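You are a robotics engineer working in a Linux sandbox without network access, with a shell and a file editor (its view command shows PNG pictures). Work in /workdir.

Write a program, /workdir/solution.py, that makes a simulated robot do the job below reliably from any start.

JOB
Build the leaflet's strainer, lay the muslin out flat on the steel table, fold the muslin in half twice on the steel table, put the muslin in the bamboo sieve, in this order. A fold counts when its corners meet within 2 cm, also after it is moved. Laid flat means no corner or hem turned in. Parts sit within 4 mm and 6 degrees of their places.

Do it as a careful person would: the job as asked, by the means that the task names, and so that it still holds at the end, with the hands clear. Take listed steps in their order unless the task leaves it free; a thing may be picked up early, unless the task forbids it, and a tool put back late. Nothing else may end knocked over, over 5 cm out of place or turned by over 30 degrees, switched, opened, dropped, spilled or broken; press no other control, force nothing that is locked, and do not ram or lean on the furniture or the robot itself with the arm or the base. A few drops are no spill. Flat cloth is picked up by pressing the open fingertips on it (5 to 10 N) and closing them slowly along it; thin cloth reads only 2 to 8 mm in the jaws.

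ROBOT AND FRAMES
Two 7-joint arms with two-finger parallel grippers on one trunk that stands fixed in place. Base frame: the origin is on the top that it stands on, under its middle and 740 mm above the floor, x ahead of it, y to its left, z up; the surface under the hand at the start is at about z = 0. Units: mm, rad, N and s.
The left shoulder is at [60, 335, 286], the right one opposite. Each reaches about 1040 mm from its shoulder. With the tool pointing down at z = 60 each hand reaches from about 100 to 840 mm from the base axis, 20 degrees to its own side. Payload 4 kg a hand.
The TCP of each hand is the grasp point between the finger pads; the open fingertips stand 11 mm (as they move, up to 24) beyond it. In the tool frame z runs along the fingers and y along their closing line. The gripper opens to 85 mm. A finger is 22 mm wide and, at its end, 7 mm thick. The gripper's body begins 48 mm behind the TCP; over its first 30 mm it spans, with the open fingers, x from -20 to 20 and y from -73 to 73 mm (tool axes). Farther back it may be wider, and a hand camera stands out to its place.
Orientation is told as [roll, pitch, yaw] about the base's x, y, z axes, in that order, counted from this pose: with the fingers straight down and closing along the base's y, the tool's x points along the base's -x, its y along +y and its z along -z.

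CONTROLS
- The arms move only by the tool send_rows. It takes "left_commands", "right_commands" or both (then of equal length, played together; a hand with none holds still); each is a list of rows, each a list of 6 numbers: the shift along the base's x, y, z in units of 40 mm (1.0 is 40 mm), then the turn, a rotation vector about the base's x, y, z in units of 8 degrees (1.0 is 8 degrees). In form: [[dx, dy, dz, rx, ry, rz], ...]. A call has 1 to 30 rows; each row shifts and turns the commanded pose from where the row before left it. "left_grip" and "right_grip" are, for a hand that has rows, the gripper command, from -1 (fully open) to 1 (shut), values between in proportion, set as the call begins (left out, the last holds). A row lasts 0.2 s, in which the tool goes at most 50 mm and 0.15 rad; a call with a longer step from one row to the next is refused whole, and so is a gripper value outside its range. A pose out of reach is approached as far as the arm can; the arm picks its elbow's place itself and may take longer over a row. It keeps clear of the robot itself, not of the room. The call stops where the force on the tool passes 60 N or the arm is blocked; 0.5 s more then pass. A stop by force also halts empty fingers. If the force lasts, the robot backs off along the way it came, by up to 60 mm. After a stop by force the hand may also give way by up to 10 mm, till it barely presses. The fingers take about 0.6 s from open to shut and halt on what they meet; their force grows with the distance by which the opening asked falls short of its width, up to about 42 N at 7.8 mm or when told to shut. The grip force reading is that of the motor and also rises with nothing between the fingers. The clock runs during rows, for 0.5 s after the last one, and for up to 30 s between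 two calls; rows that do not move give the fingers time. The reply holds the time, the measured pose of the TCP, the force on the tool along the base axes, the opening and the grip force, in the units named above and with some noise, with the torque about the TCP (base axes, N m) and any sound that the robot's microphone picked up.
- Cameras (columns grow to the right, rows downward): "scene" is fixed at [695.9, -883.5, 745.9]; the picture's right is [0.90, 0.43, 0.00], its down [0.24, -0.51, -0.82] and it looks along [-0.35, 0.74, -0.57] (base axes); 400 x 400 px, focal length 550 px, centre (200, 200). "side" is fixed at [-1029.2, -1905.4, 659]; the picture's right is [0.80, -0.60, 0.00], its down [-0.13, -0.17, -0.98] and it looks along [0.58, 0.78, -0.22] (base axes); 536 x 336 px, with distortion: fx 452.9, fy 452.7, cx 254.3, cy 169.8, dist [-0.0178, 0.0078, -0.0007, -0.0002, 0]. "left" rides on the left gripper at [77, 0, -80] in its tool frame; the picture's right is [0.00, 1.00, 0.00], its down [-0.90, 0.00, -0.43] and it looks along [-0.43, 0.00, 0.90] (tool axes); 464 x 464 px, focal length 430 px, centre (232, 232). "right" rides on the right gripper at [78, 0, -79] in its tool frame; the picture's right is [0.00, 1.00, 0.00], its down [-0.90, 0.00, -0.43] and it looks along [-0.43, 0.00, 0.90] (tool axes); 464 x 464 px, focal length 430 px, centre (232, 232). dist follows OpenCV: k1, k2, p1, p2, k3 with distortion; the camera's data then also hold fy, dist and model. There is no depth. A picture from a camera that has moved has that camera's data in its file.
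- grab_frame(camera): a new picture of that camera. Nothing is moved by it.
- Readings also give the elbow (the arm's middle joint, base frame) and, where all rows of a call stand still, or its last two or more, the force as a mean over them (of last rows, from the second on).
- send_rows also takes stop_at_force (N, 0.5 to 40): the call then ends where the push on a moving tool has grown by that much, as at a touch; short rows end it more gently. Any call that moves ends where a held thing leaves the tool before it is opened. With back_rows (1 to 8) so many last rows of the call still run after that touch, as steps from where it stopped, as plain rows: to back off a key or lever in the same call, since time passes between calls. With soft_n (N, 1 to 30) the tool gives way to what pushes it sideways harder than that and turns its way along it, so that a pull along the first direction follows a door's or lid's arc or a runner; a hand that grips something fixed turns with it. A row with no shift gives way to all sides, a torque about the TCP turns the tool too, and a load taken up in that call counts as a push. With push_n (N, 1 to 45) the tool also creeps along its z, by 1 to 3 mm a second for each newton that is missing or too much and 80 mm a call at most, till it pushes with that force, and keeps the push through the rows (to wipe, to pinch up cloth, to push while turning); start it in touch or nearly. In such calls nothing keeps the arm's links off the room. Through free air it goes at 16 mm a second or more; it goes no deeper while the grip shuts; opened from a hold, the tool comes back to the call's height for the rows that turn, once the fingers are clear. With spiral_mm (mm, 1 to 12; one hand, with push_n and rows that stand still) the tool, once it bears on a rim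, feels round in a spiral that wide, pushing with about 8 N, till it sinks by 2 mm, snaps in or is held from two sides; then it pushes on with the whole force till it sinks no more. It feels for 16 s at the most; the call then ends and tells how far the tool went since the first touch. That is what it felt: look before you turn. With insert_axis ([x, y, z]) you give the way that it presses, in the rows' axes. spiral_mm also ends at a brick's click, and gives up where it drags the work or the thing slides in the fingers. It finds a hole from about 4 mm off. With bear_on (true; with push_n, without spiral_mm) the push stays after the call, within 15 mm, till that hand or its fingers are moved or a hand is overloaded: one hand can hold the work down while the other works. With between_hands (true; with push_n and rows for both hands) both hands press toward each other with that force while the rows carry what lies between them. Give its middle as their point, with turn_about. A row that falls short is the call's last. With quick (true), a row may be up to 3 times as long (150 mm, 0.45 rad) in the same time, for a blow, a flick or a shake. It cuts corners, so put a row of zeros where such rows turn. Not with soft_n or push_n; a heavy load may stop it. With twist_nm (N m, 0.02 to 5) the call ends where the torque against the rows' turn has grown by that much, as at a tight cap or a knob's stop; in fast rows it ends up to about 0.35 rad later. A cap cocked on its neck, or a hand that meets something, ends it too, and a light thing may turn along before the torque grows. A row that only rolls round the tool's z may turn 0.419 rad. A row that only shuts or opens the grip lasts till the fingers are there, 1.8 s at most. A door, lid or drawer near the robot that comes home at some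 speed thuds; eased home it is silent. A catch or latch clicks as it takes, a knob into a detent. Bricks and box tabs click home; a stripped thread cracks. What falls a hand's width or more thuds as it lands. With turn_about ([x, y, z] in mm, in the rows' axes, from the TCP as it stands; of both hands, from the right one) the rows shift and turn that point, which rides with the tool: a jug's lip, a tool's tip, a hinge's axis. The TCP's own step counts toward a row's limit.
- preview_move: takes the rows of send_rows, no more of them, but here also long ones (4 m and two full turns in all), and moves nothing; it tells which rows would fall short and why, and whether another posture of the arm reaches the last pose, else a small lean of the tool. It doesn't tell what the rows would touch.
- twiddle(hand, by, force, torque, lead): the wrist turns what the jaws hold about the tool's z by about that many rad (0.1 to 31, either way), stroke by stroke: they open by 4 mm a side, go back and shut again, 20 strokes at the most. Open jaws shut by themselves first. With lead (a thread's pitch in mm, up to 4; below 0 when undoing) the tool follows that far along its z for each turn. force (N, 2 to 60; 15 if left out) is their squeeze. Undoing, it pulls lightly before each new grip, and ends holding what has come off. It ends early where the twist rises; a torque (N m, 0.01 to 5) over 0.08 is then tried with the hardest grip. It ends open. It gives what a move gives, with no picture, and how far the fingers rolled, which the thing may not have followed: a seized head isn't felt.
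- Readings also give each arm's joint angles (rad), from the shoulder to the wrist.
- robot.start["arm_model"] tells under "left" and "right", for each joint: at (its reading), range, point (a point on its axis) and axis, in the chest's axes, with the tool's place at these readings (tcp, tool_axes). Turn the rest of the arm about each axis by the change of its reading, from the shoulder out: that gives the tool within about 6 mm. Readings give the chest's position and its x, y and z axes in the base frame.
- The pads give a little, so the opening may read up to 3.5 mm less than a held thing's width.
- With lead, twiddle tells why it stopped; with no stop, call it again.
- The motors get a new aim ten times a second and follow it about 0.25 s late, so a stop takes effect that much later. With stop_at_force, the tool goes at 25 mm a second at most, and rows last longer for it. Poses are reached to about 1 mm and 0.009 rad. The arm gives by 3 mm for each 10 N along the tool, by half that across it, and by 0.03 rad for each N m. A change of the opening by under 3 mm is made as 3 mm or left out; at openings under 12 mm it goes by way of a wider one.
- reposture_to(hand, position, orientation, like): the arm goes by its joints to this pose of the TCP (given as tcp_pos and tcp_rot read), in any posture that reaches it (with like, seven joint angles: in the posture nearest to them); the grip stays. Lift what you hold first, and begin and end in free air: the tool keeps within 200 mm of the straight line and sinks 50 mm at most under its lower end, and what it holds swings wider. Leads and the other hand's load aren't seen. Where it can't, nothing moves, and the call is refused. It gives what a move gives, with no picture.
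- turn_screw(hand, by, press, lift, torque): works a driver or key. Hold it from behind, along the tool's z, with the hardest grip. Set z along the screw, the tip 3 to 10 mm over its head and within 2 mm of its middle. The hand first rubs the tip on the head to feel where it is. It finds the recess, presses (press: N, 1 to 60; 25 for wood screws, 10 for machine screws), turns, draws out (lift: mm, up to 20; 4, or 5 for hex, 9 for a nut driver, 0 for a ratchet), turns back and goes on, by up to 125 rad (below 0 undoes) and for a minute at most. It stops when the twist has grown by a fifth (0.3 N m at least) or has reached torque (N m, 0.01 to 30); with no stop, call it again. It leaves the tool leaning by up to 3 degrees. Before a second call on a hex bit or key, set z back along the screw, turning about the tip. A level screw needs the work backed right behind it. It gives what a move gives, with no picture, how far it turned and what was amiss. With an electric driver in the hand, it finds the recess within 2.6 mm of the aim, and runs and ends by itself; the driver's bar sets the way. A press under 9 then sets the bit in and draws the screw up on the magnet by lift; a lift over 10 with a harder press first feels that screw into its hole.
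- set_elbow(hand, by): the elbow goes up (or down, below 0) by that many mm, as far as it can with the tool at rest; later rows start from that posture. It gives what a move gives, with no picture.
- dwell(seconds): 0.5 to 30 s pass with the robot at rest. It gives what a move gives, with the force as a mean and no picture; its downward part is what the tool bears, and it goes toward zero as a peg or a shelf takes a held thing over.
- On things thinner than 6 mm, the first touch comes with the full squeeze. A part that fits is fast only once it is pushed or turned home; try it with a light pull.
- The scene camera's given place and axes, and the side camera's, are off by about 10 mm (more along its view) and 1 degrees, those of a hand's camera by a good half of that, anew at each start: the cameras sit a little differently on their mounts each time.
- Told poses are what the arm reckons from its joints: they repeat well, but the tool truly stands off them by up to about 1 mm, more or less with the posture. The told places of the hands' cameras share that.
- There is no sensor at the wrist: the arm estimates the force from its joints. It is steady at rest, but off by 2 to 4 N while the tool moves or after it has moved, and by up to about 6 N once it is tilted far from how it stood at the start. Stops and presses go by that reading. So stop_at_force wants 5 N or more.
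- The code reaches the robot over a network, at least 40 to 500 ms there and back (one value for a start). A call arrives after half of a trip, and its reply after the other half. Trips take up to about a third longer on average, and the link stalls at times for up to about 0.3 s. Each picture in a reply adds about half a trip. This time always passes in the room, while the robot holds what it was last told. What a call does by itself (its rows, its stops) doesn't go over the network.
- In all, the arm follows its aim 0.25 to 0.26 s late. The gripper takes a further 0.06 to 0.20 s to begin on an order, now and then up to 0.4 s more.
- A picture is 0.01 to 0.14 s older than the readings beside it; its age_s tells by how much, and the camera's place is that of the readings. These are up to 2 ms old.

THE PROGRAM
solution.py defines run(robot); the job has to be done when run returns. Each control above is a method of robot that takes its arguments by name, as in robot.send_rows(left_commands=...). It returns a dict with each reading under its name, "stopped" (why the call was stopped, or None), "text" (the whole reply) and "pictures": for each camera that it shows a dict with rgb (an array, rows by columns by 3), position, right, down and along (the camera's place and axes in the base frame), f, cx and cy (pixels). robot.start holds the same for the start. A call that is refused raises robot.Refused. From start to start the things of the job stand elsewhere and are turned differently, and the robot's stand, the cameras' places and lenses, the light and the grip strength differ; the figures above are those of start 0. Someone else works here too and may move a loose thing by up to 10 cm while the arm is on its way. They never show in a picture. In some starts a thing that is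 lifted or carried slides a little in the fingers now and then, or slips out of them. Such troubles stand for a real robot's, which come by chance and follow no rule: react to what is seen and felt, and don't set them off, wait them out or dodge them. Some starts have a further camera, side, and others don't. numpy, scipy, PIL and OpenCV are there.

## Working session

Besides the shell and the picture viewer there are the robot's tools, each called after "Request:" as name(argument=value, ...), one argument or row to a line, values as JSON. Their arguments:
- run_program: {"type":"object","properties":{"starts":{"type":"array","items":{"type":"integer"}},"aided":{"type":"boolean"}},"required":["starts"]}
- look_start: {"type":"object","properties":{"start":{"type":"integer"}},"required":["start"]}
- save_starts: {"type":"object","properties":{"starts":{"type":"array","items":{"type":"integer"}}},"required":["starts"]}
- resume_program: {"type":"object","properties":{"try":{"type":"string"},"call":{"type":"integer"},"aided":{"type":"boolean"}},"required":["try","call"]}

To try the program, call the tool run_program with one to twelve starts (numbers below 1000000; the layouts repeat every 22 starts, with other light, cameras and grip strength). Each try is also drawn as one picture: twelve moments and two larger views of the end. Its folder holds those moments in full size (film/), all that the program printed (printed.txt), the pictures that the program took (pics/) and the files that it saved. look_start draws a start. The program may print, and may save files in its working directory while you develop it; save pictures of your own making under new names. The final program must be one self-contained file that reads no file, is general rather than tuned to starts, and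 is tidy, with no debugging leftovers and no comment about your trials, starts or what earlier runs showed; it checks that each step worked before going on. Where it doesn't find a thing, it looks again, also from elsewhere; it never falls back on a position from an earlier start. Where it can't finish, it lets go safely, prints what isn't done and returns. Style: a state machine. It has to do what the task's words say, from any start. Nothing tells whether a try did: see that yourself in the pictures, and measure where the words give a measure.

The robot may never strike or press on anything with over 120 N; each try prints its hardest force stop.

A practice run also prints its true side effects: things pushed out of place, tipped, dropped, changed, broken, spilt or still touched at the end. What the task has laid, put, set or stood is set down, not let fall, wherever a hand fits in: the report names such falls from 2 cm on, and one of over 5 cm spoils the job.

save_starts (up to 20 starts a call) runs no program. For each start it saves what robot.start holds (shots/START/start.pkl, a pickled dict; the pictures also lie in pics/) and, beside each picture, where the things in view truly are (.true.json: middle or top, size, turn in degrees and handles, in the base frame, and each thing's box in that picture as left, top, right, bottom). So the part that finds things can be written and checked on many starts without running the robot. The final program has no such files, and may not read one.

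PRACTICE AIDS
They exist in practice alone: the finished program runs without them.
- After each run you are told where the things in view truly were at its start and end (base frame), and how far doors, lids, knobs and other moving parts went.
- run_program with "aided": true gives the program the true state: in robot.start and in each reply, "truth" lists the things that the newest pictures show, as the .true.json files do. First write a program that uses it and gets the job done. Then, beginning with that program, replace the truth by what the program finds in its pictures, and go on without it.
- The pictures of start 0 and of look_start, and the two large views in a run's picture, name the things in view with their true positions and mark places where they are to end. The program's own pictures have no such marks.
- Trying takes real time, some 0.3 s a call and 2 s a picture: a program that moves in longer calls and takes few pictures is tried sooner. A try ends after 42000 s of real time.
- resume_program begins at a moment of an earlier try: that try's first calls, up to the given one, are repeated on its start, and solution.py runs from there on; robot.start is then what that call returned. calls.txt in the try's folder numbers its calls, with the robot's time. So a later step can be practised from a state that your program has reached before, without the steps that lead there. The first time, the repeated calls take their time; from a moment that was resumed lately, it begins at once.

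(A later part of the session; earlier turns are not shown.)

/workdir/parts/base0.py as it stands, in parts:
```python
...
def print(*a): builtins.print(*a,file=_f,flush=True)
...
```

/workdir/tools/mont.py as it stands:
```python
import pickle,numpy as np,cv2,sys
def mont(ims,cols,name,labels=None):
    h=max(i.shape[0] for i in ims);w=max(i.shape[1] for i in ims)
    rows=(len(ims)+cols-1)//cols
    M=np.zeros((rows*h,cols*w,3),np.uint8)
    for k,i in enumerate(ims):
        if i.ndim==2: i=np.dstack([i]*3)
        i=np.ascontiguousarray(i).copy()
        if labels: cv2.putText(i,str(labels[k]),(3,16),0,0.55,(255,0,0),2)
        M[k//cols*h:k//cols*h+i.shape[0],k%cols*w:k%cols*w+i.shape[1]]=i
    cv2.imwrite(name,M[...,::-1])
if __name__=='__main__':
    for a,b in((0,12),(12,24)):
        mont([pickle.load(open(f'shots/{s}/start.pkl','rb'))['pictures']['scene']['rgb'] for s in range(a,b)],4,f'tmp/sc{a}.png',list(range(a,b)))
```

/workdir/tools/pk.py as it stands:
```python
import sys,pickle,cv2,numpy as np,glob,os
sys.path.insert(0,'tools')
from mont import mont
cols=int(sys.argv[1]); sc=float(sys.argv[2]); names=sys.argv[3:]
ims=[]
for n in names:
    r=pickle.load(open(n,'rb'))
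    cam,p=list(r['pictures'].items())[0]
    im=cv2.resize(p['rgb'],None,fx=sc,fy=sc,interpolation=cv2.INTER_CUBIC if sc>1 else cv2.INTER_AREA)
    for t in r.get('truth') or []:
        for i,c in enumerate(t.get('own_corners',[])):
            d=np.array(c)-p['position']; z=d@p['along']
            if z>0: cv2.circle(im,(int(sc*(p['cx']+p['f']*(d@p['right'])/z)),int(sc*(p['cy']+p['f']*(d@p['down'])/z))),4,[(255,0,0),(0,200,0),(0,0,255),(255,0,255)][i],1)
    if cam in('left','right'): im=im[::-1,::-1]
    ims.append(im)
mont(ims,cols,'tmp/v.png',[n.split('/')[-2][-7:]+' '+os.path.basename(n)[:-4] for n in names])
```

```bash
cd /workdir && cat tools/fs.py; ls -d tries/05* tries/06* 2>/dev/null | head -40; ls; python3 tools/fs.py 051 2>&1 | cut -c1-220 | head -150
```

```text
# fold summary of a run
import sys,glob,re
for d in sorted(glob.glob(f'/workdir/runs/{sys.argv[1]}*')):
    L=open(d+'/log.txt').read().split('\n'); s='== '+d[-11:]
    for l in L:
        n=l[1:].split(' ')[0]; b=re.sub(r'\s+',' ',l.split('] ',1)[-1])
        if b.startswith('VAR'): s+=' '+re.sub("[{}':,]",'',b[4:])
        elif b.startswith('STATE') and b[6:] in ('TURN_OVER','FOLD','STOW'): print(s); s=f' {n} '+b[6:8]
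        elif b.startswith('STATE') and b[6:] in ('SPREAD','SMOOTH','SHIFT'): s+=' '+b[6:8]
        elif b.startswith('FOLD'): s+=b[5]
        elif b.startswith('rel') and b[4] not in (sys.argv[2] if len(sys.argv)>2 else ''): s+=' |'+b[4:].replace(') ',')')
        elif b.startswith('pinched'): s+=' w'+b[9:-1].replace(' ','')
        elif b.startswith('UNREA'): s+=' sX'
        elif b.startswith('LOOK'):
            m=re.findall(r'\[([^\[\]]*)\]',b); t=[int(x) for x in m[-1].split(',')] if ',' in m[-1] else []
            s+=f' L{b.split()[2]}'+(str([x for x in t if x<200]).replace(' ','') if float(b.split()[2])<.56 and ' FO' in s else '')
        elif b.startswith('END'): s+=' END '+re.findall(r'\[([^\[\]]*)\]',b)[-1].replace(' ','')
        elif b.startswith('SETBACK') and 'pan is' not in b: s+=' !'+b[-22:]
    print(s)
log.txt
parts
pics
runs
shots
solution.py
src
start0
tmp
tools
== 51_start104 on 1 hem 0 f1 0 f2 1 !s now the measured one !s now the measured one L0.21 SP w2.8,2.4 L0.73 SP w2.0,2.0 L0.88 SM L0.96
 266 FO0 |b l1(-6,16,7)r2(-9,12,1) w1.5,2.0 |j l1(-1,2,6)r2(0,13,-8) |u l0(27,12,5)l1(25,14,4)r2(19,13,14)r3(27,8,19) L0.48[3,10]
 293 FO1 |b l2(-10,8,14)l3(-6,16,19) w2.0,4.8 |j l2(-1,3,23)l3(-1,6,11) |u l0(7,29,1)l1(12,28,1)l2(39,23,9)l3(21,4,15) L0.24[5,26,29,29,32,34]
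 322 ST |b w2.4,2.8 |j END 11,28,28,35,54,59
== 51_start108 on 1 hem 180 f1 1 f2 0 L0.23 SP w3.2,8.0 L0.81 SP w1.9,1.9 L0.92 SM L0.94 SM L0.94
 184 TU |b r0(-13,15,3)l3(-7,16,1) w1.9,1.9 |j r0(2,2,-7)l3(-2,11,-4) |u r0(-17,9,2)l3(5,3,9) L0.87 SM L0.96 SM L0.97
 238 FO0 |b r1(-3,12,23)l2(-10,11,8) w1.9,6.4 |j r1(2,4,21)l2(-3,7,6) |u r0(17,12,6)r1(23,14,3)l2(43,10,14)l3(43,16,17) L0.48[7,7]
 265 FO1 |b r0(-7,15,6)r1(-9,21,3) w2.9,3.2 |j r0(-0,12,-6)r1(1,19,2) |u r0(26,13,19)r1(34,17,14)r2(16,16,1)r3(22,14,3) L0.25[6,10,16,17,21,22]
 292 ST |b w3.5,3.5 |j END 6,13,15,17,21,22
== 51_start109 on 1 hem 0 f1 0 f2 1 L0.23 SP w1.6,2.4 L0.72 SP w3.2,2.7 L0.38 SP w2.4,1.9 L0.69 SP w1.9,1.6 L0.93 SM L0.93
 194 TU |b r2(-12,16,8)l3(-9,17,8) w1.9,6.8 |j r2(-1,14,5)l3(-2,5,14) |u r2(17,15,12)l3(19,13,13) L0.87 SM L0.95 SM L0.94 SM L0.95
 270 FO0 |b l3(-4,10,10)r2(-6,22,1) w1.6,1.9 |j l3(-0,11,6)r2(-0,20,-10) |u l0(33,13,8)l3(21,12,7)r1(21,20,1)r2(9,18,16)
== 51_start110 on 1 hem 0 f1 1 f2 0 L0.22 SP w2.4,2.4 L0.4 SP w2.0,4.8 L0.53 SP w2.0,1.6 L0.9 SM L0.93 SM L0.42 SP w1.6,2.4 L0.4 SP w2.8,2.4 L0.43 SP w3.2,3.2 L0.39 SP w3.2,2.8 L0.41 SP w7.6,4.0
== 51_start111 on 1 hem 180 f1 1 f2 0 !s now the measured one L0.19 SP w1.9,1.9 L0.61 SP w1.9,2.5 L0.94 SM L0.95 SM L0.68 SP w1.6,1.9 L0.92 SM L0.93
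 261 TU |b l0(-11,13,1)r3(-9,5,1) w1.9,1.9 |j l0(-1,5,9)r3(-8,14,-10) |u l0(29,14,11)r3(8,28,18) L0.94 SM L0.96
 310 FO0 |b l1(0,8,18)r2(-8,13,9) w1.9,1.9 |j l1(-0,-8,14)r2(-3,10,5) |u l0(26,7,8)l1(23,1,6)r2(37,14,9)r3(40,12,1) L0.48[7,9]
 340 FO1 |b l0(-6,18,8)l1(0,15,6) w2.5,3.1 |j l0(-1,8,3)l1(-0,9,-9) |u l0(8,4,28)l1(8,7,19)l2(24,20,5)l3(21,23,1)
== 51_start112 on 1 hem 0 f1 0 f2 1 L0.22 SP w2.4,1.6 L0.84
 132 TU |b l1(-6,18,9)r2(-9,22,1) w2.0,2.0 |j l1(-1,6,5)r2(-0,22,-2) |u l1(25,16,1)r2(14,22,11) L0.96
 151 FO0 |b r2(-7,20,11)l1(-6,5,1) w2.0,2.4 |j r2(-4,21,5)l1(1,1,-5) |u r2(37,20,7)r3(17,14,2)l0(10,12,1)l1(13,-3,11) L0.5[18,21]
 178 FO1 |b r2(-14,10,7)r3(-7,-9,2) w2.0,2.4 |j r2(-4,14,5)r3(-3,-15,-4) |u r0(10,7,1)r1(-6,0,4)r2(12,19,24)r3(-12,-14,8) L0.24[16,18,26,30,33,44]
 206 ST |b w8.4,4.8 |j END 8,23,25,31,36,40
== 51_start113 on 1 hem 0 f1 0 f2 1 !thing above the batten !ell short of its place !ell short of its place !ell short of its place !ell short of its place !ell short of its place !ell short of its place !ell short of it
== 51_start114 on 1 hem 180 f1 1 f2 0 !ot between the fingers !s now the measured one L0.25 SP w2.4,1.6 L0.65 SP w1.6,2.4 L0.89 SP w1.9,1.6 L0.96 SM L0.95 SM L0.94
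 234 TU |b l3(-7,20,1)r2(-12,19,1) w1.9,1.6 |j l3(-1,17,1)r2(-9,9,-11) |u l3(6,18,12)r2(-6,17,12) L0.9 SM L0.95
 285 FO0 |b l0(-7,19,8)r1(-1,14,19) w1.6,1.6 |j l0(-0,17,4)r1(0,0,16) |u l0(40,22,10)l3(43,24,12)r1(24,9,2)r2(22,17,1) L0.49[4,8]
 312 FO1 |b l1(-6,20,2)l2(-13,18,1) w2.4,3.2 |j l1(-0,17,2)l2(0,12,5) |u l0(16,15,5)l1(22,18,16)l2(21,14,13)l3(19,21,7) L0.24[5,6,9,10,10,13]
 340 ST |b w2.7,2.7 |j END 9,11,14,15,17,17
== 51_start115 on 1 hem 0 f1 0 f2 1 !s now the measured one !s now the measured one L0.23 SP w1.9,1.6 L0.63
 204 TU |b r1(38,-5,1)l2(39,6,1) w1.9,1.9 |j r1(8,10,-42)l2(4,18,-31) |u r1(-27,15,10)l2(-33,22,1) L0.79 SM L0.84 SM L0.84 SM L0.84
 304 TU |b l3(-11,21,1)r2(-2,-25,2) w1.6,2.7 |j l3(-4,16,-16)r2(-5,-21,2) |u l3(30,25,6)r2(24,-20,10) L0.82 SM L0.84 SM L0.84 SM L0.84
 404 TU |b l1(20,15,3)r2(29,24,5) w2.4,2.7 |j l1(-0,16,-5)r2(-8,25,-26) |u l1(3,15,3)r2(-16,28,4)
== 51_start116 on 1 hem 180 f1 1 f2 0 !ot between the fingers !s now the measured one !s now the measured one L0.21 SP w1.5,2.0 L0.55 SP w2.0,3.5 L0.95 SM L0.98 SM L0.97
 262 TU |b l3(12,-3,1)r2(-11,17,2) w2.0,2.0 |j l3(1,-7,-6)r2(-5,13,-5) |u l3(12,-8,7)r2(27,22,12) L0.98 SM L0.97
 306 FO0 |b l0(-7,16,1)r1(0,7,21) w2.0,2.0 |j l0(-1,14,-2)r1(0,-1,17) |u l0(1,19,15)l3(22,13,15)r1(24,-8,7)r2(22,12,7) L0.47[20,23]
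 333 FO1 |b r1(13,22,7)r2(-7,20,7) w2.5,2.8 |j r1(-1,15,2)r2(-3,11,-2) |u r0(20,-12,2)r1(16,16,16)r2(17,19,21)r3(10,18,14) L0.23[6,7,10,32,34,36]
 362 ST |b w2.5,2.8 |j END 14,21,27,27,34,35
== 51_start117 on 1 hem 0 f1 0 f2 1 L0.27 SP w2.4,2.0 L0.78 SP w1.5,2.4 L0.96 SM L0.97 SM L0.96
 177 FO0 |b l2(-5,15,1)r3(-9,17,9) w2.0,2.0 |j l2(-0,17,-6)r3(0,16,3) |u l1(21,8,19)l2(4,18,16)r0(37,16,5)r3(7,11,18) L0.49[20,33]
 204 FO1 |b l0(-11,20,5)l3(-3,-9,18) w2.0,9.2 |j l0(-3,7,9)l3(-3,-8,12) |u l0(17,5,20)l1(13,19,13)l2(26,4,13)l3(32,-9,4) L0.25[11,16,17,20,26,35]
 232 ST |b w2.4,2.4 |j END 3,23,23,31,50,50
== 051_start99 on 1 hem 0 f1 0 f2 1 L0.22 SP w2.8,2.4 L0.56 SP w2.4,1.6 L0.82 SP w2.0,2.0 L0.92 SM L0.92
 194 TU |b r3(-12,18,1)l0(-8,18,3) w2.0,2.0 |j r3(-4,10,-15)l0(0,17,4) |u r3(6,4,18)l0(19,25,13) L0.95 SM L0.96 SM L0.91 SM L0.94 SM L0.95 SM
```

```bash
cd /workdir && grep -n -A14 'LOOK 2 0.93' runs/051_start110/log.txt | cut -c1-330 | head -24; echo; grep -A12 'LOOK 2 0.95' runs/051_start111/log.txt | cut -c1-330 | head -16; ls runs/051_start110 | head -80 | tr '\n' ' '; cat tools/mk.sh tools/x.sh tmp/x.py tmp/r.py tools/st.py
```

```text
69:[193 t442 r1148] LOOK 2 0.93 [306.9 313.1 313.7 301.5] [ 2.5 23.6  9.4 44.9] [342.3 123.9] [([[286, 328, 8], [512, 164, 1], [396, -88, 2], [207, 95, 1]], 10.0, 0.93, [246, 263, 277, 279, 313, 430])]
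70-[193 t442 r1148] STATE SMOOTH
71-[193 t442 r1148] PASS 1
72-[197 t455 r1194] stroke None left [469.5 154.2  24.  103.3   0.    0. ] [-1.   0.2  3.   0.3  0.  -0.1] [ 1.5 -1.3 -0.9] [-2.9 -2.2 19.4]
73-[202 t470 r1271] stroke None right [252.6  98.1  24.  285.    0.    0. ] [ 3.3  1.1  2.5 -0.4  0.   0.4] [ 6.5  2.3 -0.9] [-2.9 -1.3 22. ]
74-[203 t471 r1284] STATE ASSESS
75-[206 t476 r1298] LOOK 2 0.42 [164.6 133.  262.6 281.8] [45.4  2.7  6.3 32.4] [376.2 147.8] [([[259, 239, 6], [471, 204, 1], [329, 0, 1], [297, 193, 1]], 50.0, 0.43, [60, 174, 196, 215, 249, 249])]
76-[206 t476 r1298] STATE SPREAD
77-[206 t476 r1300] PAIR 1.51 [259.6 239.6] 102.45 [330.9   3.2] 92.6 flip False {'right': ([317.8, -41. ,  31.7, 366. ,  -6. ,   6. ]), 'left': ([164.5, 117.8,  31.7,  96. ,  -6. ,   6. ])}
78-[211 t495 r1396] pinched [1.6, 2.4]
79-[214 t503 r1474] stretch 0 286.19 [2.4, 1.6]
80-[217 t511 r1524] STATE ASSESS
81-[221 t518 r1531] LOOK 2 0.4 [140.5 136.4 305.3 176.9] [0.6 2.7 7.3 8.3] [306.9 109. ] [([[123, 144, 5], [375, 185, 1], [339, -75, 7], [321, 127, 1]], 43.0, 0.41, [79, 199, 203, 255, 263, 308])]
82-[221 t518 r1531] STATE SPREAD
83-[221 t518 r1532] PAIR 2.22 [124.8 146. ] 103.57 [335.6 -72.8] 104.36 flip 1 {'left': ([327.9, 312.5,  30.7, 264. ,   0. ,  -6. ]), 'right': ([512.8, 125.4,  30. , 180. ,   0. ,   0. ])}

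calls.txt film film.png log.txt p004.pkl p005.pkl p007.pkl p008.pkl p010.pkl p011.pkl p013.pkl p014.pkl p017.pkl p018.pkl p023.pkl p025.pkl p027.pkl p028.pkl p030.pkl p031.pkl p034.pkl p036.pkl p038.pkl p045.pkl p053.pkl p055.pkl p057.pkl p058.pkl p060.pkl p061.pkl p064.pkl p066.pkl p068.pkl p075.pkl p083.pkl p085.pkl p087.pkl p088.pkl p090.pkl p091.pkl p094.pkl p096.pkl p103.pkl p111.pkl p113.pkl p115.pkl p116.pkl p130.pkl p131.pkl p143.pkl p144.pkl p156.pkl p157.pkl p192.pkl p193.pkl p205.pkl p206.pkl p220.pkl p221.pkl p234.pkl p235.pkl p248.pkl p249.pkl p262.pkl p263.pkl pics printed.txt solution.py state.pk #!/bin/bash
cd /workdir; cat src/[1-7]*.py src/shim.py "$@" > solution.py; python3 -c "import solution"
#!/bin/bash
cd /workdir; date +%T; grep "rel \|pinched\|FOLD\|Error\|SETB" $(ls -d runs/* | tail -1)/log.txt | sed -E 's/ r[0-9]+\]/]/' | sed -E 's/^(.{60}).{40,}(.{160})$/\1...\2/'
d=$(ls -d runs/* | tail -1); f=""; for n in $(grep "rel [^b]" $d/log.txt | sed -E 's/^\[([0-9]+) .*/\1/'); do f="$f $(printf "$d/p%03d.pkl $d/p%03d.pkl" $((n-1)) $n)"; done; python3 tools/pk.py ${1:-4} ${2:-0.7} $f
def shot(M,name,poses,way,corners):
    for h in HANDS: M.arms.look(h)
    rel(name,poses,way,corners)
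def xfold(M,pick=0,watch=()):
    A=M.arms; options=[]
    for k in (1,3) if M.folds else range(4):
        corners=np.roll(M.outline.corners,-k,axis=0); way=direction(edge_pose(*corners[:2])[YAW])
        side=int(np.sign(across(way)@M.way))*M.folds
        cost,course=plan_edge(M.room,folding(corners,side))
        options.append((cost+3*(not M.folds and way@M.way<0.7),course,corners,way,side))
    if pick<0: C=np.array(true('muslin')[0][0])[:,:2]; options=[o for o in options if (C[2]-C[1])@o[3]>0]
    _,course,corners,way,side=sorted(options,key=lambda o:o[0])[pick]; note('FOLD',[o[0] for o in options],[p[3:] for p in course[0].values()],[p[3:] for p in course[-1].values()])
    far=corners[:1:-1]
    pinchers=[h for h in HANDS if side and (fingertips(course[0][h])-corners.mean(axis=0))@M.way<0]; clampers=[h for h in HANDS if h not in pinchers]
    M.hover(course[0],30 if side else 38); shot(M,'B',course[0],way,corners[:2])
    if pinchers: M.pinch({h:course[0][h] for h in pinchers})
    def near(p):
        A.look('left'); A.look('right'); C=np.array(true('muslin')[0][0])[:,:2]; d=length(C-p); return C[d<d.min()+10].mean(axis=0)
    if side:
        h=clampers[0]; t=fingertips(course[0][h])-9*way; d=near(t)-t; note('FOLD drift',d)
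        for k in (0,1): course[k][h]=course[k][h]+pose(*d)
    A.move({h:course[0][h] for h in clampers},step=20,rest=2); A.grip(clampers,0); note('pinched',[A.opening(h) for h in HANDS])
    M.follow(course[1:2],18); shot(M,'j',course[1],way,corners[:2])
    j=2
    for k in watch: M.follow(course[j:k+1],18,despite_slips=True); shot(M,f'w{k}',course[-1],way,far); j=k+1
    if side:
        t=fingertips(course[-1][h])+9*way+8*M.way; d=near(t)-t; note('FOLD drift',d); course=[moved(c,d,1) for c in course]
    M.follow(course[j:],18,despite_slips=True); shot(M,'e',course[-1],way,far)
    A.grip(HANDS,16); A.shift(HANDS,(0,0,70),step=12,rest=2); shot(M,'u',course[-1],way,far)
    if not M.folds: M.way=way
    M.folds,M.place=M.folds+1,halved(corners).mean(axis=0)
def begin(robot):
    job=restore(Spy(robot)); M=job.muslin; M.look()
    C=np.array(true('muslin')[0][0])[:,:2]; M.way=unit(C[1]+C[2]-C[0]-C[3]); return job,M
def run(robot):
  try: body(*begin(robot))
  except Exception as e: note(traceback.format_exc()); print('EXC',e)
def body(job,M):
    C=np.array(true('muslin')[0][0])[:,:2]; M.way=unit(C.mean(axis=0)-M.place); M.folds=1
    xfold(M,-1,(3,4)); M.look()
# writes tmp/st.py: restore(robot) for the given run dirs (picked by the true leaflet + mounts are per start, so key on joint/time)
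import sys,pickle,numpy as np,re
out={}
for d in sys.argv[1:]:
    d,call=d.split(':')
    st=pickle.load(open(f'runs/{d}/state.pk','rb'))
    t=float([l for l in open(f'runs/{d}/calls.txt') if l.startswith(call+' ')][0].split()[1])
    cv=lambda v:{k:cv(x) for k,x in v.items()} if isinstance(v,dict) else np.array(v).tolist()
    out[t]=cv(st)
open('tmp/st.py','w').write(f'STATES={out!r}\n'+'''
def restore(robot):
    st=STATES[min(STATES,key=lambda t:abs(t-robot.r.start.get('t',robot.start['t']-1)))]
    pickle.dump(st,open('state.pk','wb'))
    job=Job(robot); room,arms,S=job.room,job.arms,job.strainer; room.wall,room.right_edge,room.left_edge=st['table']
    room.things=[Thing(s,np.array(st[s.name])) for s in (LEAFLET,PAN,SIEVE)]
    arms.mounts={h:np.array(m) for h,m in st['mounts'].items()}; arms.casts={h:np.array(m) for h,m in st.get('casts',{}).items()}
    arms.last_yaw={h:unwound(h,arms.pose(h))[3] for h in HANDS}
    S.leaflet,S.pan=room.things[:2]; S.parts[SIEVE]=room.things[2:]; job.muslin=Muslin(arms,room)
    job.states[State.SURVEY]=(lambda:State.ASSESS,None,1)
    return job
''')
```

```bash
cd /workdir && grep -B12 'LOOK . 0.68' runs/051_start111/log.txt | cut -c1-300; sed -n '/^19[4-9] /p;/^20[0-6] /p' runs/051_start110/calls.txt | cut -c1-200; python3 - <<'E'
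import glob,re
# statistics: smoothing passes that made cover fall by more than 0.1
n=b=0
for f in sorted(glob.glob('/workdir/runs/0[3-6]*/log.txt')):
    L=open(f).read().split('\n'); prev=None; sm=False; st=[]
    for l in L:
        if 'LOOK' in l:
            c=float(l.split('LOOK ')[1].split()[1])
            if sm and prev:
                n+=1
                if c<prev-0.08: b+=1; print(f[14:-8],l.split()[0],prev,c,[s.split('stroke')[1][:8]+s[-36:] for s in st])
            prev=c; sm=False; st=[]
        if 'STATE SMOOTH' in l: sm=True
        if ' stroke ' in l: st.append(l)
print(n,b)
E
for r in 036 040 042 046 048 051; do grep -h "bear_on" $(ls -d runs/${r}_* | head -1)/solution.py; done
```

```text
[171 t440 r788] STATE SMOOTH
[171 t440 r788] PASS 0
[175 t458 r849] stroke None right [373.7 105.7  24.  330.7   0.    0. ] [-0.3  0.7  2.8 -0.1 -0.1 -0.1] [0.7 0.2 1.8] [-1.5  1.7 19.7]
[180 t476 r908] stroke stopped in row 23 (right hand): the force on the tool changed by as much as was asked; the commanded pose now lies on the row's line, as far along as the tool got right [271.4  73.7  25.7 253.1   6.   -6. ] [-28.3  15.3   2.4   1.3   0.   -0.8] [-2.7  1.8  0.5] [ 4.5 -3.5 17.3
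[186 t504 r991] stroke None left [203.4 310.2  27.5 320.   18.  -18. ] [-0.7  0.4  3.5 -0.   0.1  0.3] [ 1.7 -2.6  0.8] [ 1.2 -4.7 20.2]
[193 t533 r1060] stroke None left [291.3 353.3  25.8  62.7  12.    0. ] [ 2.3 -1.5  3.1 -0.1  0.1 -0.1] [ 3.2 -1.3  0.9] [ 0.8 -2.5 19.2]
[194 t535 r1068] STATE ASSESS
[200 t544 r1078] LOOK 4 0.95 [309.8 311.5 310.5 304.1] [ 0.8 31.8  7.8  9.1] [298.7 197.2] [([[97, 121, 8], [235, 398, 1], [501, 262, 1], [360, 40, 1]], 11.0, 0.95, [263, 275, 299, 310, 379, 428])]
[200 t544 r1078] STATE SMOOTH
[200 t544 r1078] PASS 1
[205 t565 r1138] stroke None right [338.4  84.   24.  385.    0.    0. ] [-0.6  2.7  3.6  0.2  0.1  0.6] [-2.4  5.8  0.6] [ 3.8 -4.  21.8]
[206 t567 r1147] STATE ASSESS
[210 t575 r1157] LOOK 2 0.68 [207.6 272.3 380.3 338. ] [30.2  6.1 64.  17.1] [281.7 253.8] [([[121, 123, 8], [217, 416, 1], [484, 275, 1], [351, 183, 5]], 33.0, 0.69, [162, 238, 269, 302, 308, 394])]
194 447.1 s send_rows
195 448.5 s send_rows
196 449.9 s send_rows
197 454.6 s send_rows
198 456.2 s send_rows
199 460.5 s send_rows
200 461.9 s send_rows
201 463.3 s send_rows
202 469.6 s send_rows
203 471.2 s send_rows
204 475.8 s send_rows
205 475.9 s grab_frame
206 476.0 s grab_frame
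042_start53 [352 0.25 0.13 [' None ri1] [ 0.2 -1.3  0.5] [-2.5  3.5 18.8]', ' None ri1] [-0.1 -2.3  1.9] [-3.7  2.5 19. ]']
046_start70 [286 0.81 0.28 [' None ri5] [ 0.5 -0.5  0.4] [-1.   2.7 22.2]', ' stopped9] [-3.7  0.   1. ] [ 0.5  1.3 18.7]', ' None ri4] [-1.5 -1.4  1.5] [-0.4  4.1 18.8]', ' None le-0.4] [1.2 0.7 0.2] [-2.3 -3.6 18.8]', ' stopped 0.7] [6.  3.5 4.3] [-7.  -2.3 20.7]', ' None le1] [ 1.6  0.4 -0.4] [-1.7 -4.1 20.5]']
048_start84 [220 0.96 0.72 [' None ri2] [ 0.2  3.4 -0.5] [-2.5  1.9 20.1]', ' None le1] [ 0.4 -5.3 -0.2] [-1.8  4.2 19.8]']
048_start92 [217 0.96 0.31 [' None le3] [ 0.9 -2.9  0.1] [-2.1 -0.7 19.5]']
049_start101 [196 0.96 0.54 [' stopped 0.7] [5.1 1.5 0.7] [-6.2 -1.7 22.3]']
051_start110 [206 0.93 0.42 [' None le1] [ 1.5 -1.3 -0.9] [-2.9 -2.2 19.4]', ' None ri4] [ 6.5  2.3 -0.9] [-2.9 -1.3 22. ]']
051_start111 [210 0.95 0.68 [' None ri6] [-2.4  5.8  0.6] [ 3.8 -4.  21.8]']
224 7
        arms.shift([holder], (0, 0, 0), rest=3, push_n=STYLE['hold'], bear_on=True)
        arms.shift([holder], (0, 0, 0), rest=3, push_n=STYLE['hold'], bear_on=True)
        arms.shift([holder], (0, 0, 0), rest=3, push_n=20, bear_on=True)
        arms.shift([holder], (0, 0, 0), rest=3, push_n=20, bear_on=True)
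        arms.shift([holder], (0, 0, 0), rest=3, push_n=20, bear_on=True)
        arms.shift([holder], (0, 0, 0), rest=3, push_n=20, bear_on=True)
```

```bash
cd /workdir && python3 tools/pk.py 4 0.7 runs/051_start110/p192.pkl runs/051_start110/p193.pkl runs/051_start110/p205.pkl runs/051_start110/p206.pkl
```

```text
(no output)
```

View /workdir/tmp/v.png

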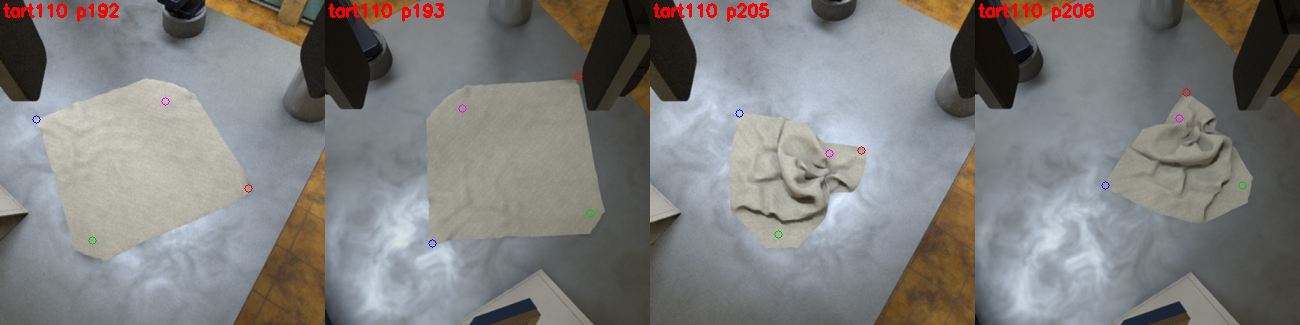

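```bash
cd /workdir && for r in 046_start70 048_start84 048_start92 049_start101; do python3 tools/fs.py $r bju | tr '\n' ' ' | sed -E 's/ w[0-9.,]+//g' | cut -c1-330; echo; done; python3 tools/pk.py 4 0.7 runs/051_start110/p220.pkl runs/051_start110/p234.pkl runs/051_start110/p248.pkl runs/051_start110/p262.pkl runs/048_start84/p219.pkl runs/048_start92/p216.pkl runs/049_start101/p195.pkl runs/051_start111/p209.pkl; grep -h "STYLE\b" runs/036_start*/solution.py | sort | uniq | head -5 | cut -c1-250;  grep -h "STYLE" runs/03[5-9]*/log.txt runs/04[01]*/log.txt| cut -d']' -f2- | sort | uniq -c | cut -c1-200
```

```text
== 046_start70 direct 0 fi 24 ti 24 F True on 1 !thing above the batten !s now the measured one L0.24 SP L0.29 SP L0.3 SP L0.24 SP L0.78 SM sX L0.81 SM L0.28 SP L0.74 SP L0.31 SP L0.5 SP L0.35 SP L0.25 SP L0.19 SP L0.25 SP 

== 048_start84 on 1 one 40 S 0 !s now the measured one L0.21 SP L0.68 SP L0.95 SM L0.96 SM L0.72 SP L0.94 SM L0.94  269 TU !ot between the fingers L0.93 SM L0.95 SM L0.95  332 TU |s r1(-9,-0,10)l0(10,34,7) L0.97 SM L0.98  378 FO0 |s l0(25,23,11)l3(15,37,8)r1(21,30,4)r2(21,25,5) L0.49[4,18]  405 FO1 |s r0(44,31,2)r1(32,34,22)r2(2

== 048_start92 on 1 one 70 S 1 L0.25 SP L0.62 SP L0.96 SM L0.96  168 TU |s l0(12,27,3)r3(16,27,13) L0.95 SM L0.96 SM L0.31 SP L0.69 SP L0.76 SM L0.75 SM L0.79 SM L0.82 SM L0.95 SM 

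== 49_start101 on 1 hem 2 z 9 L0.22 SP L0.66  131 TU L0.79 SM L0.96 SM sX !muslin is out of reach SH L0.96 SM L0.54  196 TU L0.48 SP L0.96 SM L0.95  261 TU L0.95 SM L0.95 SM !ell short of its place 

            arms.move({hand: arms.pose(hand) + gathered[hand] - poses[hand] for hand in hands}, step=8, push_n=STYLE['push'])
            up, down = trailing(start, placed(pose(*middle, 0, angle), pose(HEM / 2 - 15)), HEM - 15, STYLE['lay_tilt'] * flipped)
        arms.grip(hands, 0, push_n=STYLE['push'])
        arms.move({stroker: last[stroker] + pose(z=3)}, step=STYLE['speed'], push_n=STYLE['stroke'])
        arms.shift([holder], (0, 0, 0), rest=3, push_n=STYLE['hold'], bear_on=True)
      4  STYLE {'plough': 0, 'gather': 50, 'push': 9, 'lay_tilt': 0, 'open': 24, 'pat': 1, 'stroke': 4, 'hold': 20, 'speed': 10, 'snap': 1, 'first': 0}
      1  STYLE {'plough': 0, 'gather': 50, 'push': 9, 'lay_tilt': 0, 'open': 24, 'pat': 1, 'stroke': 4, 'hold': 20, 'speed': 10, 'snap': 1, 'first': 1}
      2  STYLE {'plough': 0, 'gather': 50, 'push': 9, 'lay_tilt': 0, 'open': 24, 'pat': 1, 'stroke': 4, 'hold': 20, 'speed': 10, 'snap': 1, 'first': 9}
      2  STYLE {'plough': 0, 'gather': 50, 'push': 9, 'lay_tilt': 20, 'open': 24, 'pat': 1, 'stroke': 4, 'hold': 20, 'speed': 10, 'snap': 1, 'first': 0}
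      1  STYLE {'plough': 0, 'gather': 50, 'push': 9, 'lay_tilt': 20, 'open': 24, 'pat': 1, 'stroke': 4, 'hold': 20, 'speed': 10, 'snap': 1, 'first': 1}
```

View /workdir/tmp/v.png

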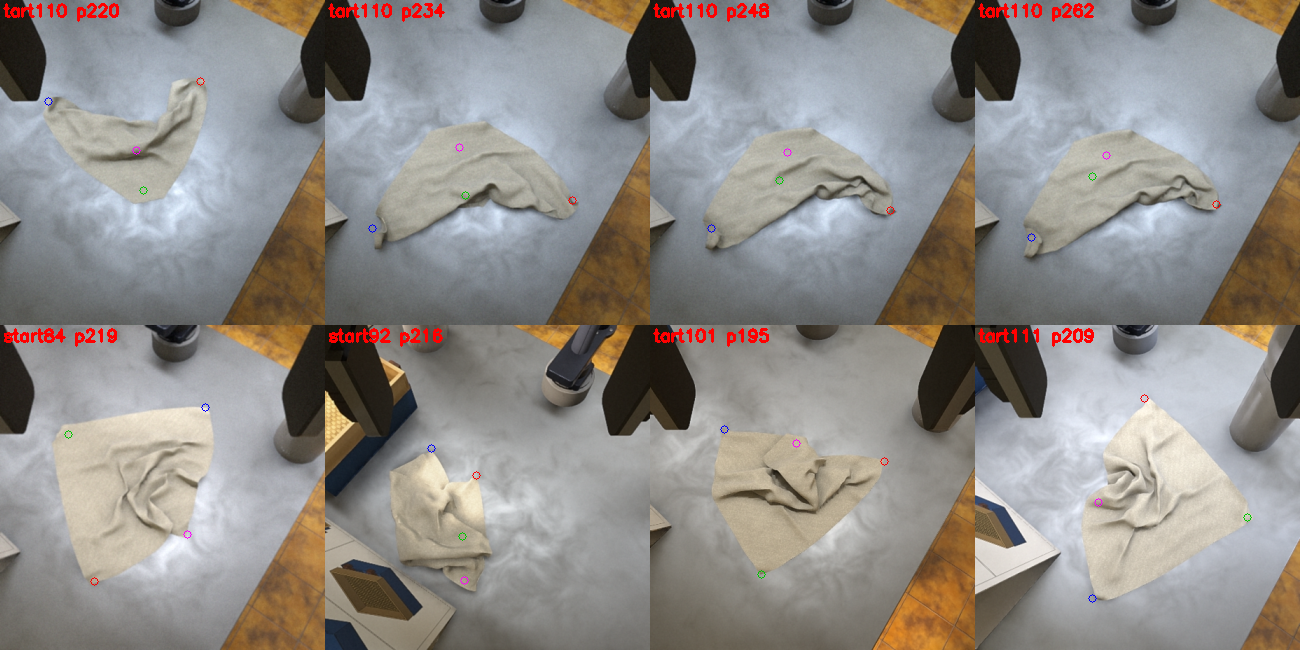

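```bash
cd /workdir && for s in 108 111 114 116; do grep -E "FOLD [01]|hems|rel u" runs/051_start$s/log.txt | sed -E 's/ t[0-9]+ r[0-9]+//' | tail -12 | cut -c1-210; done; cat tools/pk.py
```

```text
[241] hems [(2.60), (0.50)] [(-1.29), (-1.70)]
[250] hems [nan, nan] [(4.70), (4.29)]
[253] hems [(-12.09), (-3.69)] [(-1.44), (-0.50)]
[256] hems [nan, (-3.69)] [(26.60)]
[261] rel u r0(17,12,6) r1(23,14,3) l2(43,10,14) l3(43,16,17)
[265] FOLD 1 [(5.67), (inf)] [([94.9, 18. ,  3. ]), ([274.9, -42. ,  -3. ])] [([89.4, 18. , 16. ]), ([239.4, -42. ,   2. ])]
[268] hems [(1.40), (0.50)] [(-1.29), (-3.20)]
[277] hems [nan, nan] [(20.00), (-4.40)]
[280] hems [(-7.89), (-0.09)] [(-13.59), (-7.40)]
[283] hems [nan, nan] [(5.49)]
[288] rel u r0(26,13,19) r1(34,17,14) r2(16,16,1) r3(22,14,3)
[303] hems [(1.70), (0.80)] [(-1.59), (1.59)]
[310] FOLD 0 [(0.32), (3.36), (inf), (4.40)] [([149.4, -18. ,  -2. ]), ([329.4,   0. ,   2. ])] [([148.4, -12. ,  20. ]), ([328.4, -12. ,   4. ])]
[313] hems [(0.20), (0.20)] [(-1.89), (2.49)]
[322] hems [nan, nan] [(-3.69), (5.19)]
[325] hems [(-1.59), (3.50)] [(-7.29), (5.94)]
[328] hems [(-1.29), (-21.99)] []
[333] rel u l0(26,7,8) l1(23,1,6) r2(37,14,9) r3(40,12,1)
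[340] FOLD 1 [(4.13), (5.10)] [([237.6, -36. ,   3. ]), ([237.6,  -6. ,   3. ])] [([261.4, -12. , -20. ]), ([231.4,  12. , -14. ])]
[343] hems [(-3.69), (-1.89)] [(2.60), (1.59)]
[352] hems [nan, nan] [(1.10), (0.69)]
[355] hems [(1.40), (4.10)] [(0.80), (3.99)]
[358] hems [(-4.59), (17.90)] []
[363] rel u l0(8,4,28) l1(8,7,19) l2(24,20,5) l3(21,23,1)
[288] hems [(2.60), (2.60)] [(2.90), (1.59)]
[297] hems [nan, nan] [(0.20), (-7.70)]
[300] hems [(-2.64), (-6.09)] [(4.25), (-4.02)]
[303] hems [nan, (2.00)] []
[308] rel u l0(40,22,10) l3(43,24,12) r1(24,9,2) r2(22,17,1)
[312] FOLD 1 [(inf), (3.49)] [([326.6, -24. ,   3. ]), ([146.6,   0. ,  -3. ])] [([335.8, -18. ,   4. ]), ([143.8,   6. ,  26. ])]
[315] hems [(0.20), (0.50)] [(0.20), (-2.00)]
[324] hems [nan, nan] [(-0.69), (-4.10)]
[327] hems [(-2.79), (-1.89)] [(-2.19), (-0.80)]
[330] hems [nan, nan] [(0.99)]
[335] rel u l0(16,15,5) l1(22,18,16) l2(21,14,13) l3(19,21,7)
[348] hems [(0.50), (0.50)] [(-1.44), (1.29)]
[309] hems [(-0.99), (-0.09)] [(2.30), (0.69)]
[318] hems [nan, nan] [(2.90), (2.49)]
[321] hems [(-3.09), (-6.69)] [(4.55), (3.84)]
[324] hems [(8.90), (2.00)] []
[329] rel u l0(1,19,15) l3(22,13,15) r1(24,-8,7) r2(22,12,7)
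[333] FOLD 1 [(inf), (4.63)] [([-35.1, -18. ,   3. ]), ([144.9, -12. ,  -3. ])] [([-13., -24.,  22.]), ([131.,  -6.,  -4.])]
[337] hems [(-0.69), (-0.09)] [(-0.69), (-3.20)]
[346] hems [nan, nan] [(4.40), (-3.50)]
[349] hems [(0.65), (-4.29)] [(-3.39), (-3.80)]
[352] hems [nan, nan] [(-5.87)]
[357] rel u r0(20,-12,2) r1(16,16,16) r2(17,19,21) r3(10,18,14)
[371] hems [(-2.49), (-1.89)] [(2.90), (0.39)]
import sys,pickle,cv2,numpy as np,glob,os
sys.path.insert(0,'tools')
from mont import mont
cols=int(sys.argv[1]); sc=float(sys.argv[2]); names=sys.argv[3:]
ims=[]
for n in names:
    r=pickle.load(open(n,'rb'))
    cam,p=list(r['pictures'].items())[0]
    im=cv2.resize(p['rgb'],None,fx=sc,fy=sc,interpolation=cv2.INTER_CUBIC if sc>1 else cv2.INTER_AREA)
    for t in r.get('truth') or []:
        for i,c in enumerate(t.get('own_corners',[])):
            d=np.array(c)-p['position']; z=d@p['along']
            if z>0: cv2.circle(im,(int(sc*(p['cx']+p['f']*(d@p['right'])/z)),int(sc*(p['cy']+p['f']*(d@p['down'])/z))),4,[(255,0,0),(0,200,0),(0,0,255),(255,0,255)][i],1)
    if cam in('left','right'): im=im[::-1,::-1]
    ims.append(im)
mont(ims,cols,'tmp/v.png',[n.split('/')[-2][-7:]+' '+os.path.basename(n)[:-4] for n in names])
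```

```bash
cd /workdir && python3 tools/pk.py 4 0.85 runs/051_start114/p{299,300,302,303,326,327,329,330}.pkl runs/051_start111/p{354,355,357,358}.pkl
```

```text
(no output)
```

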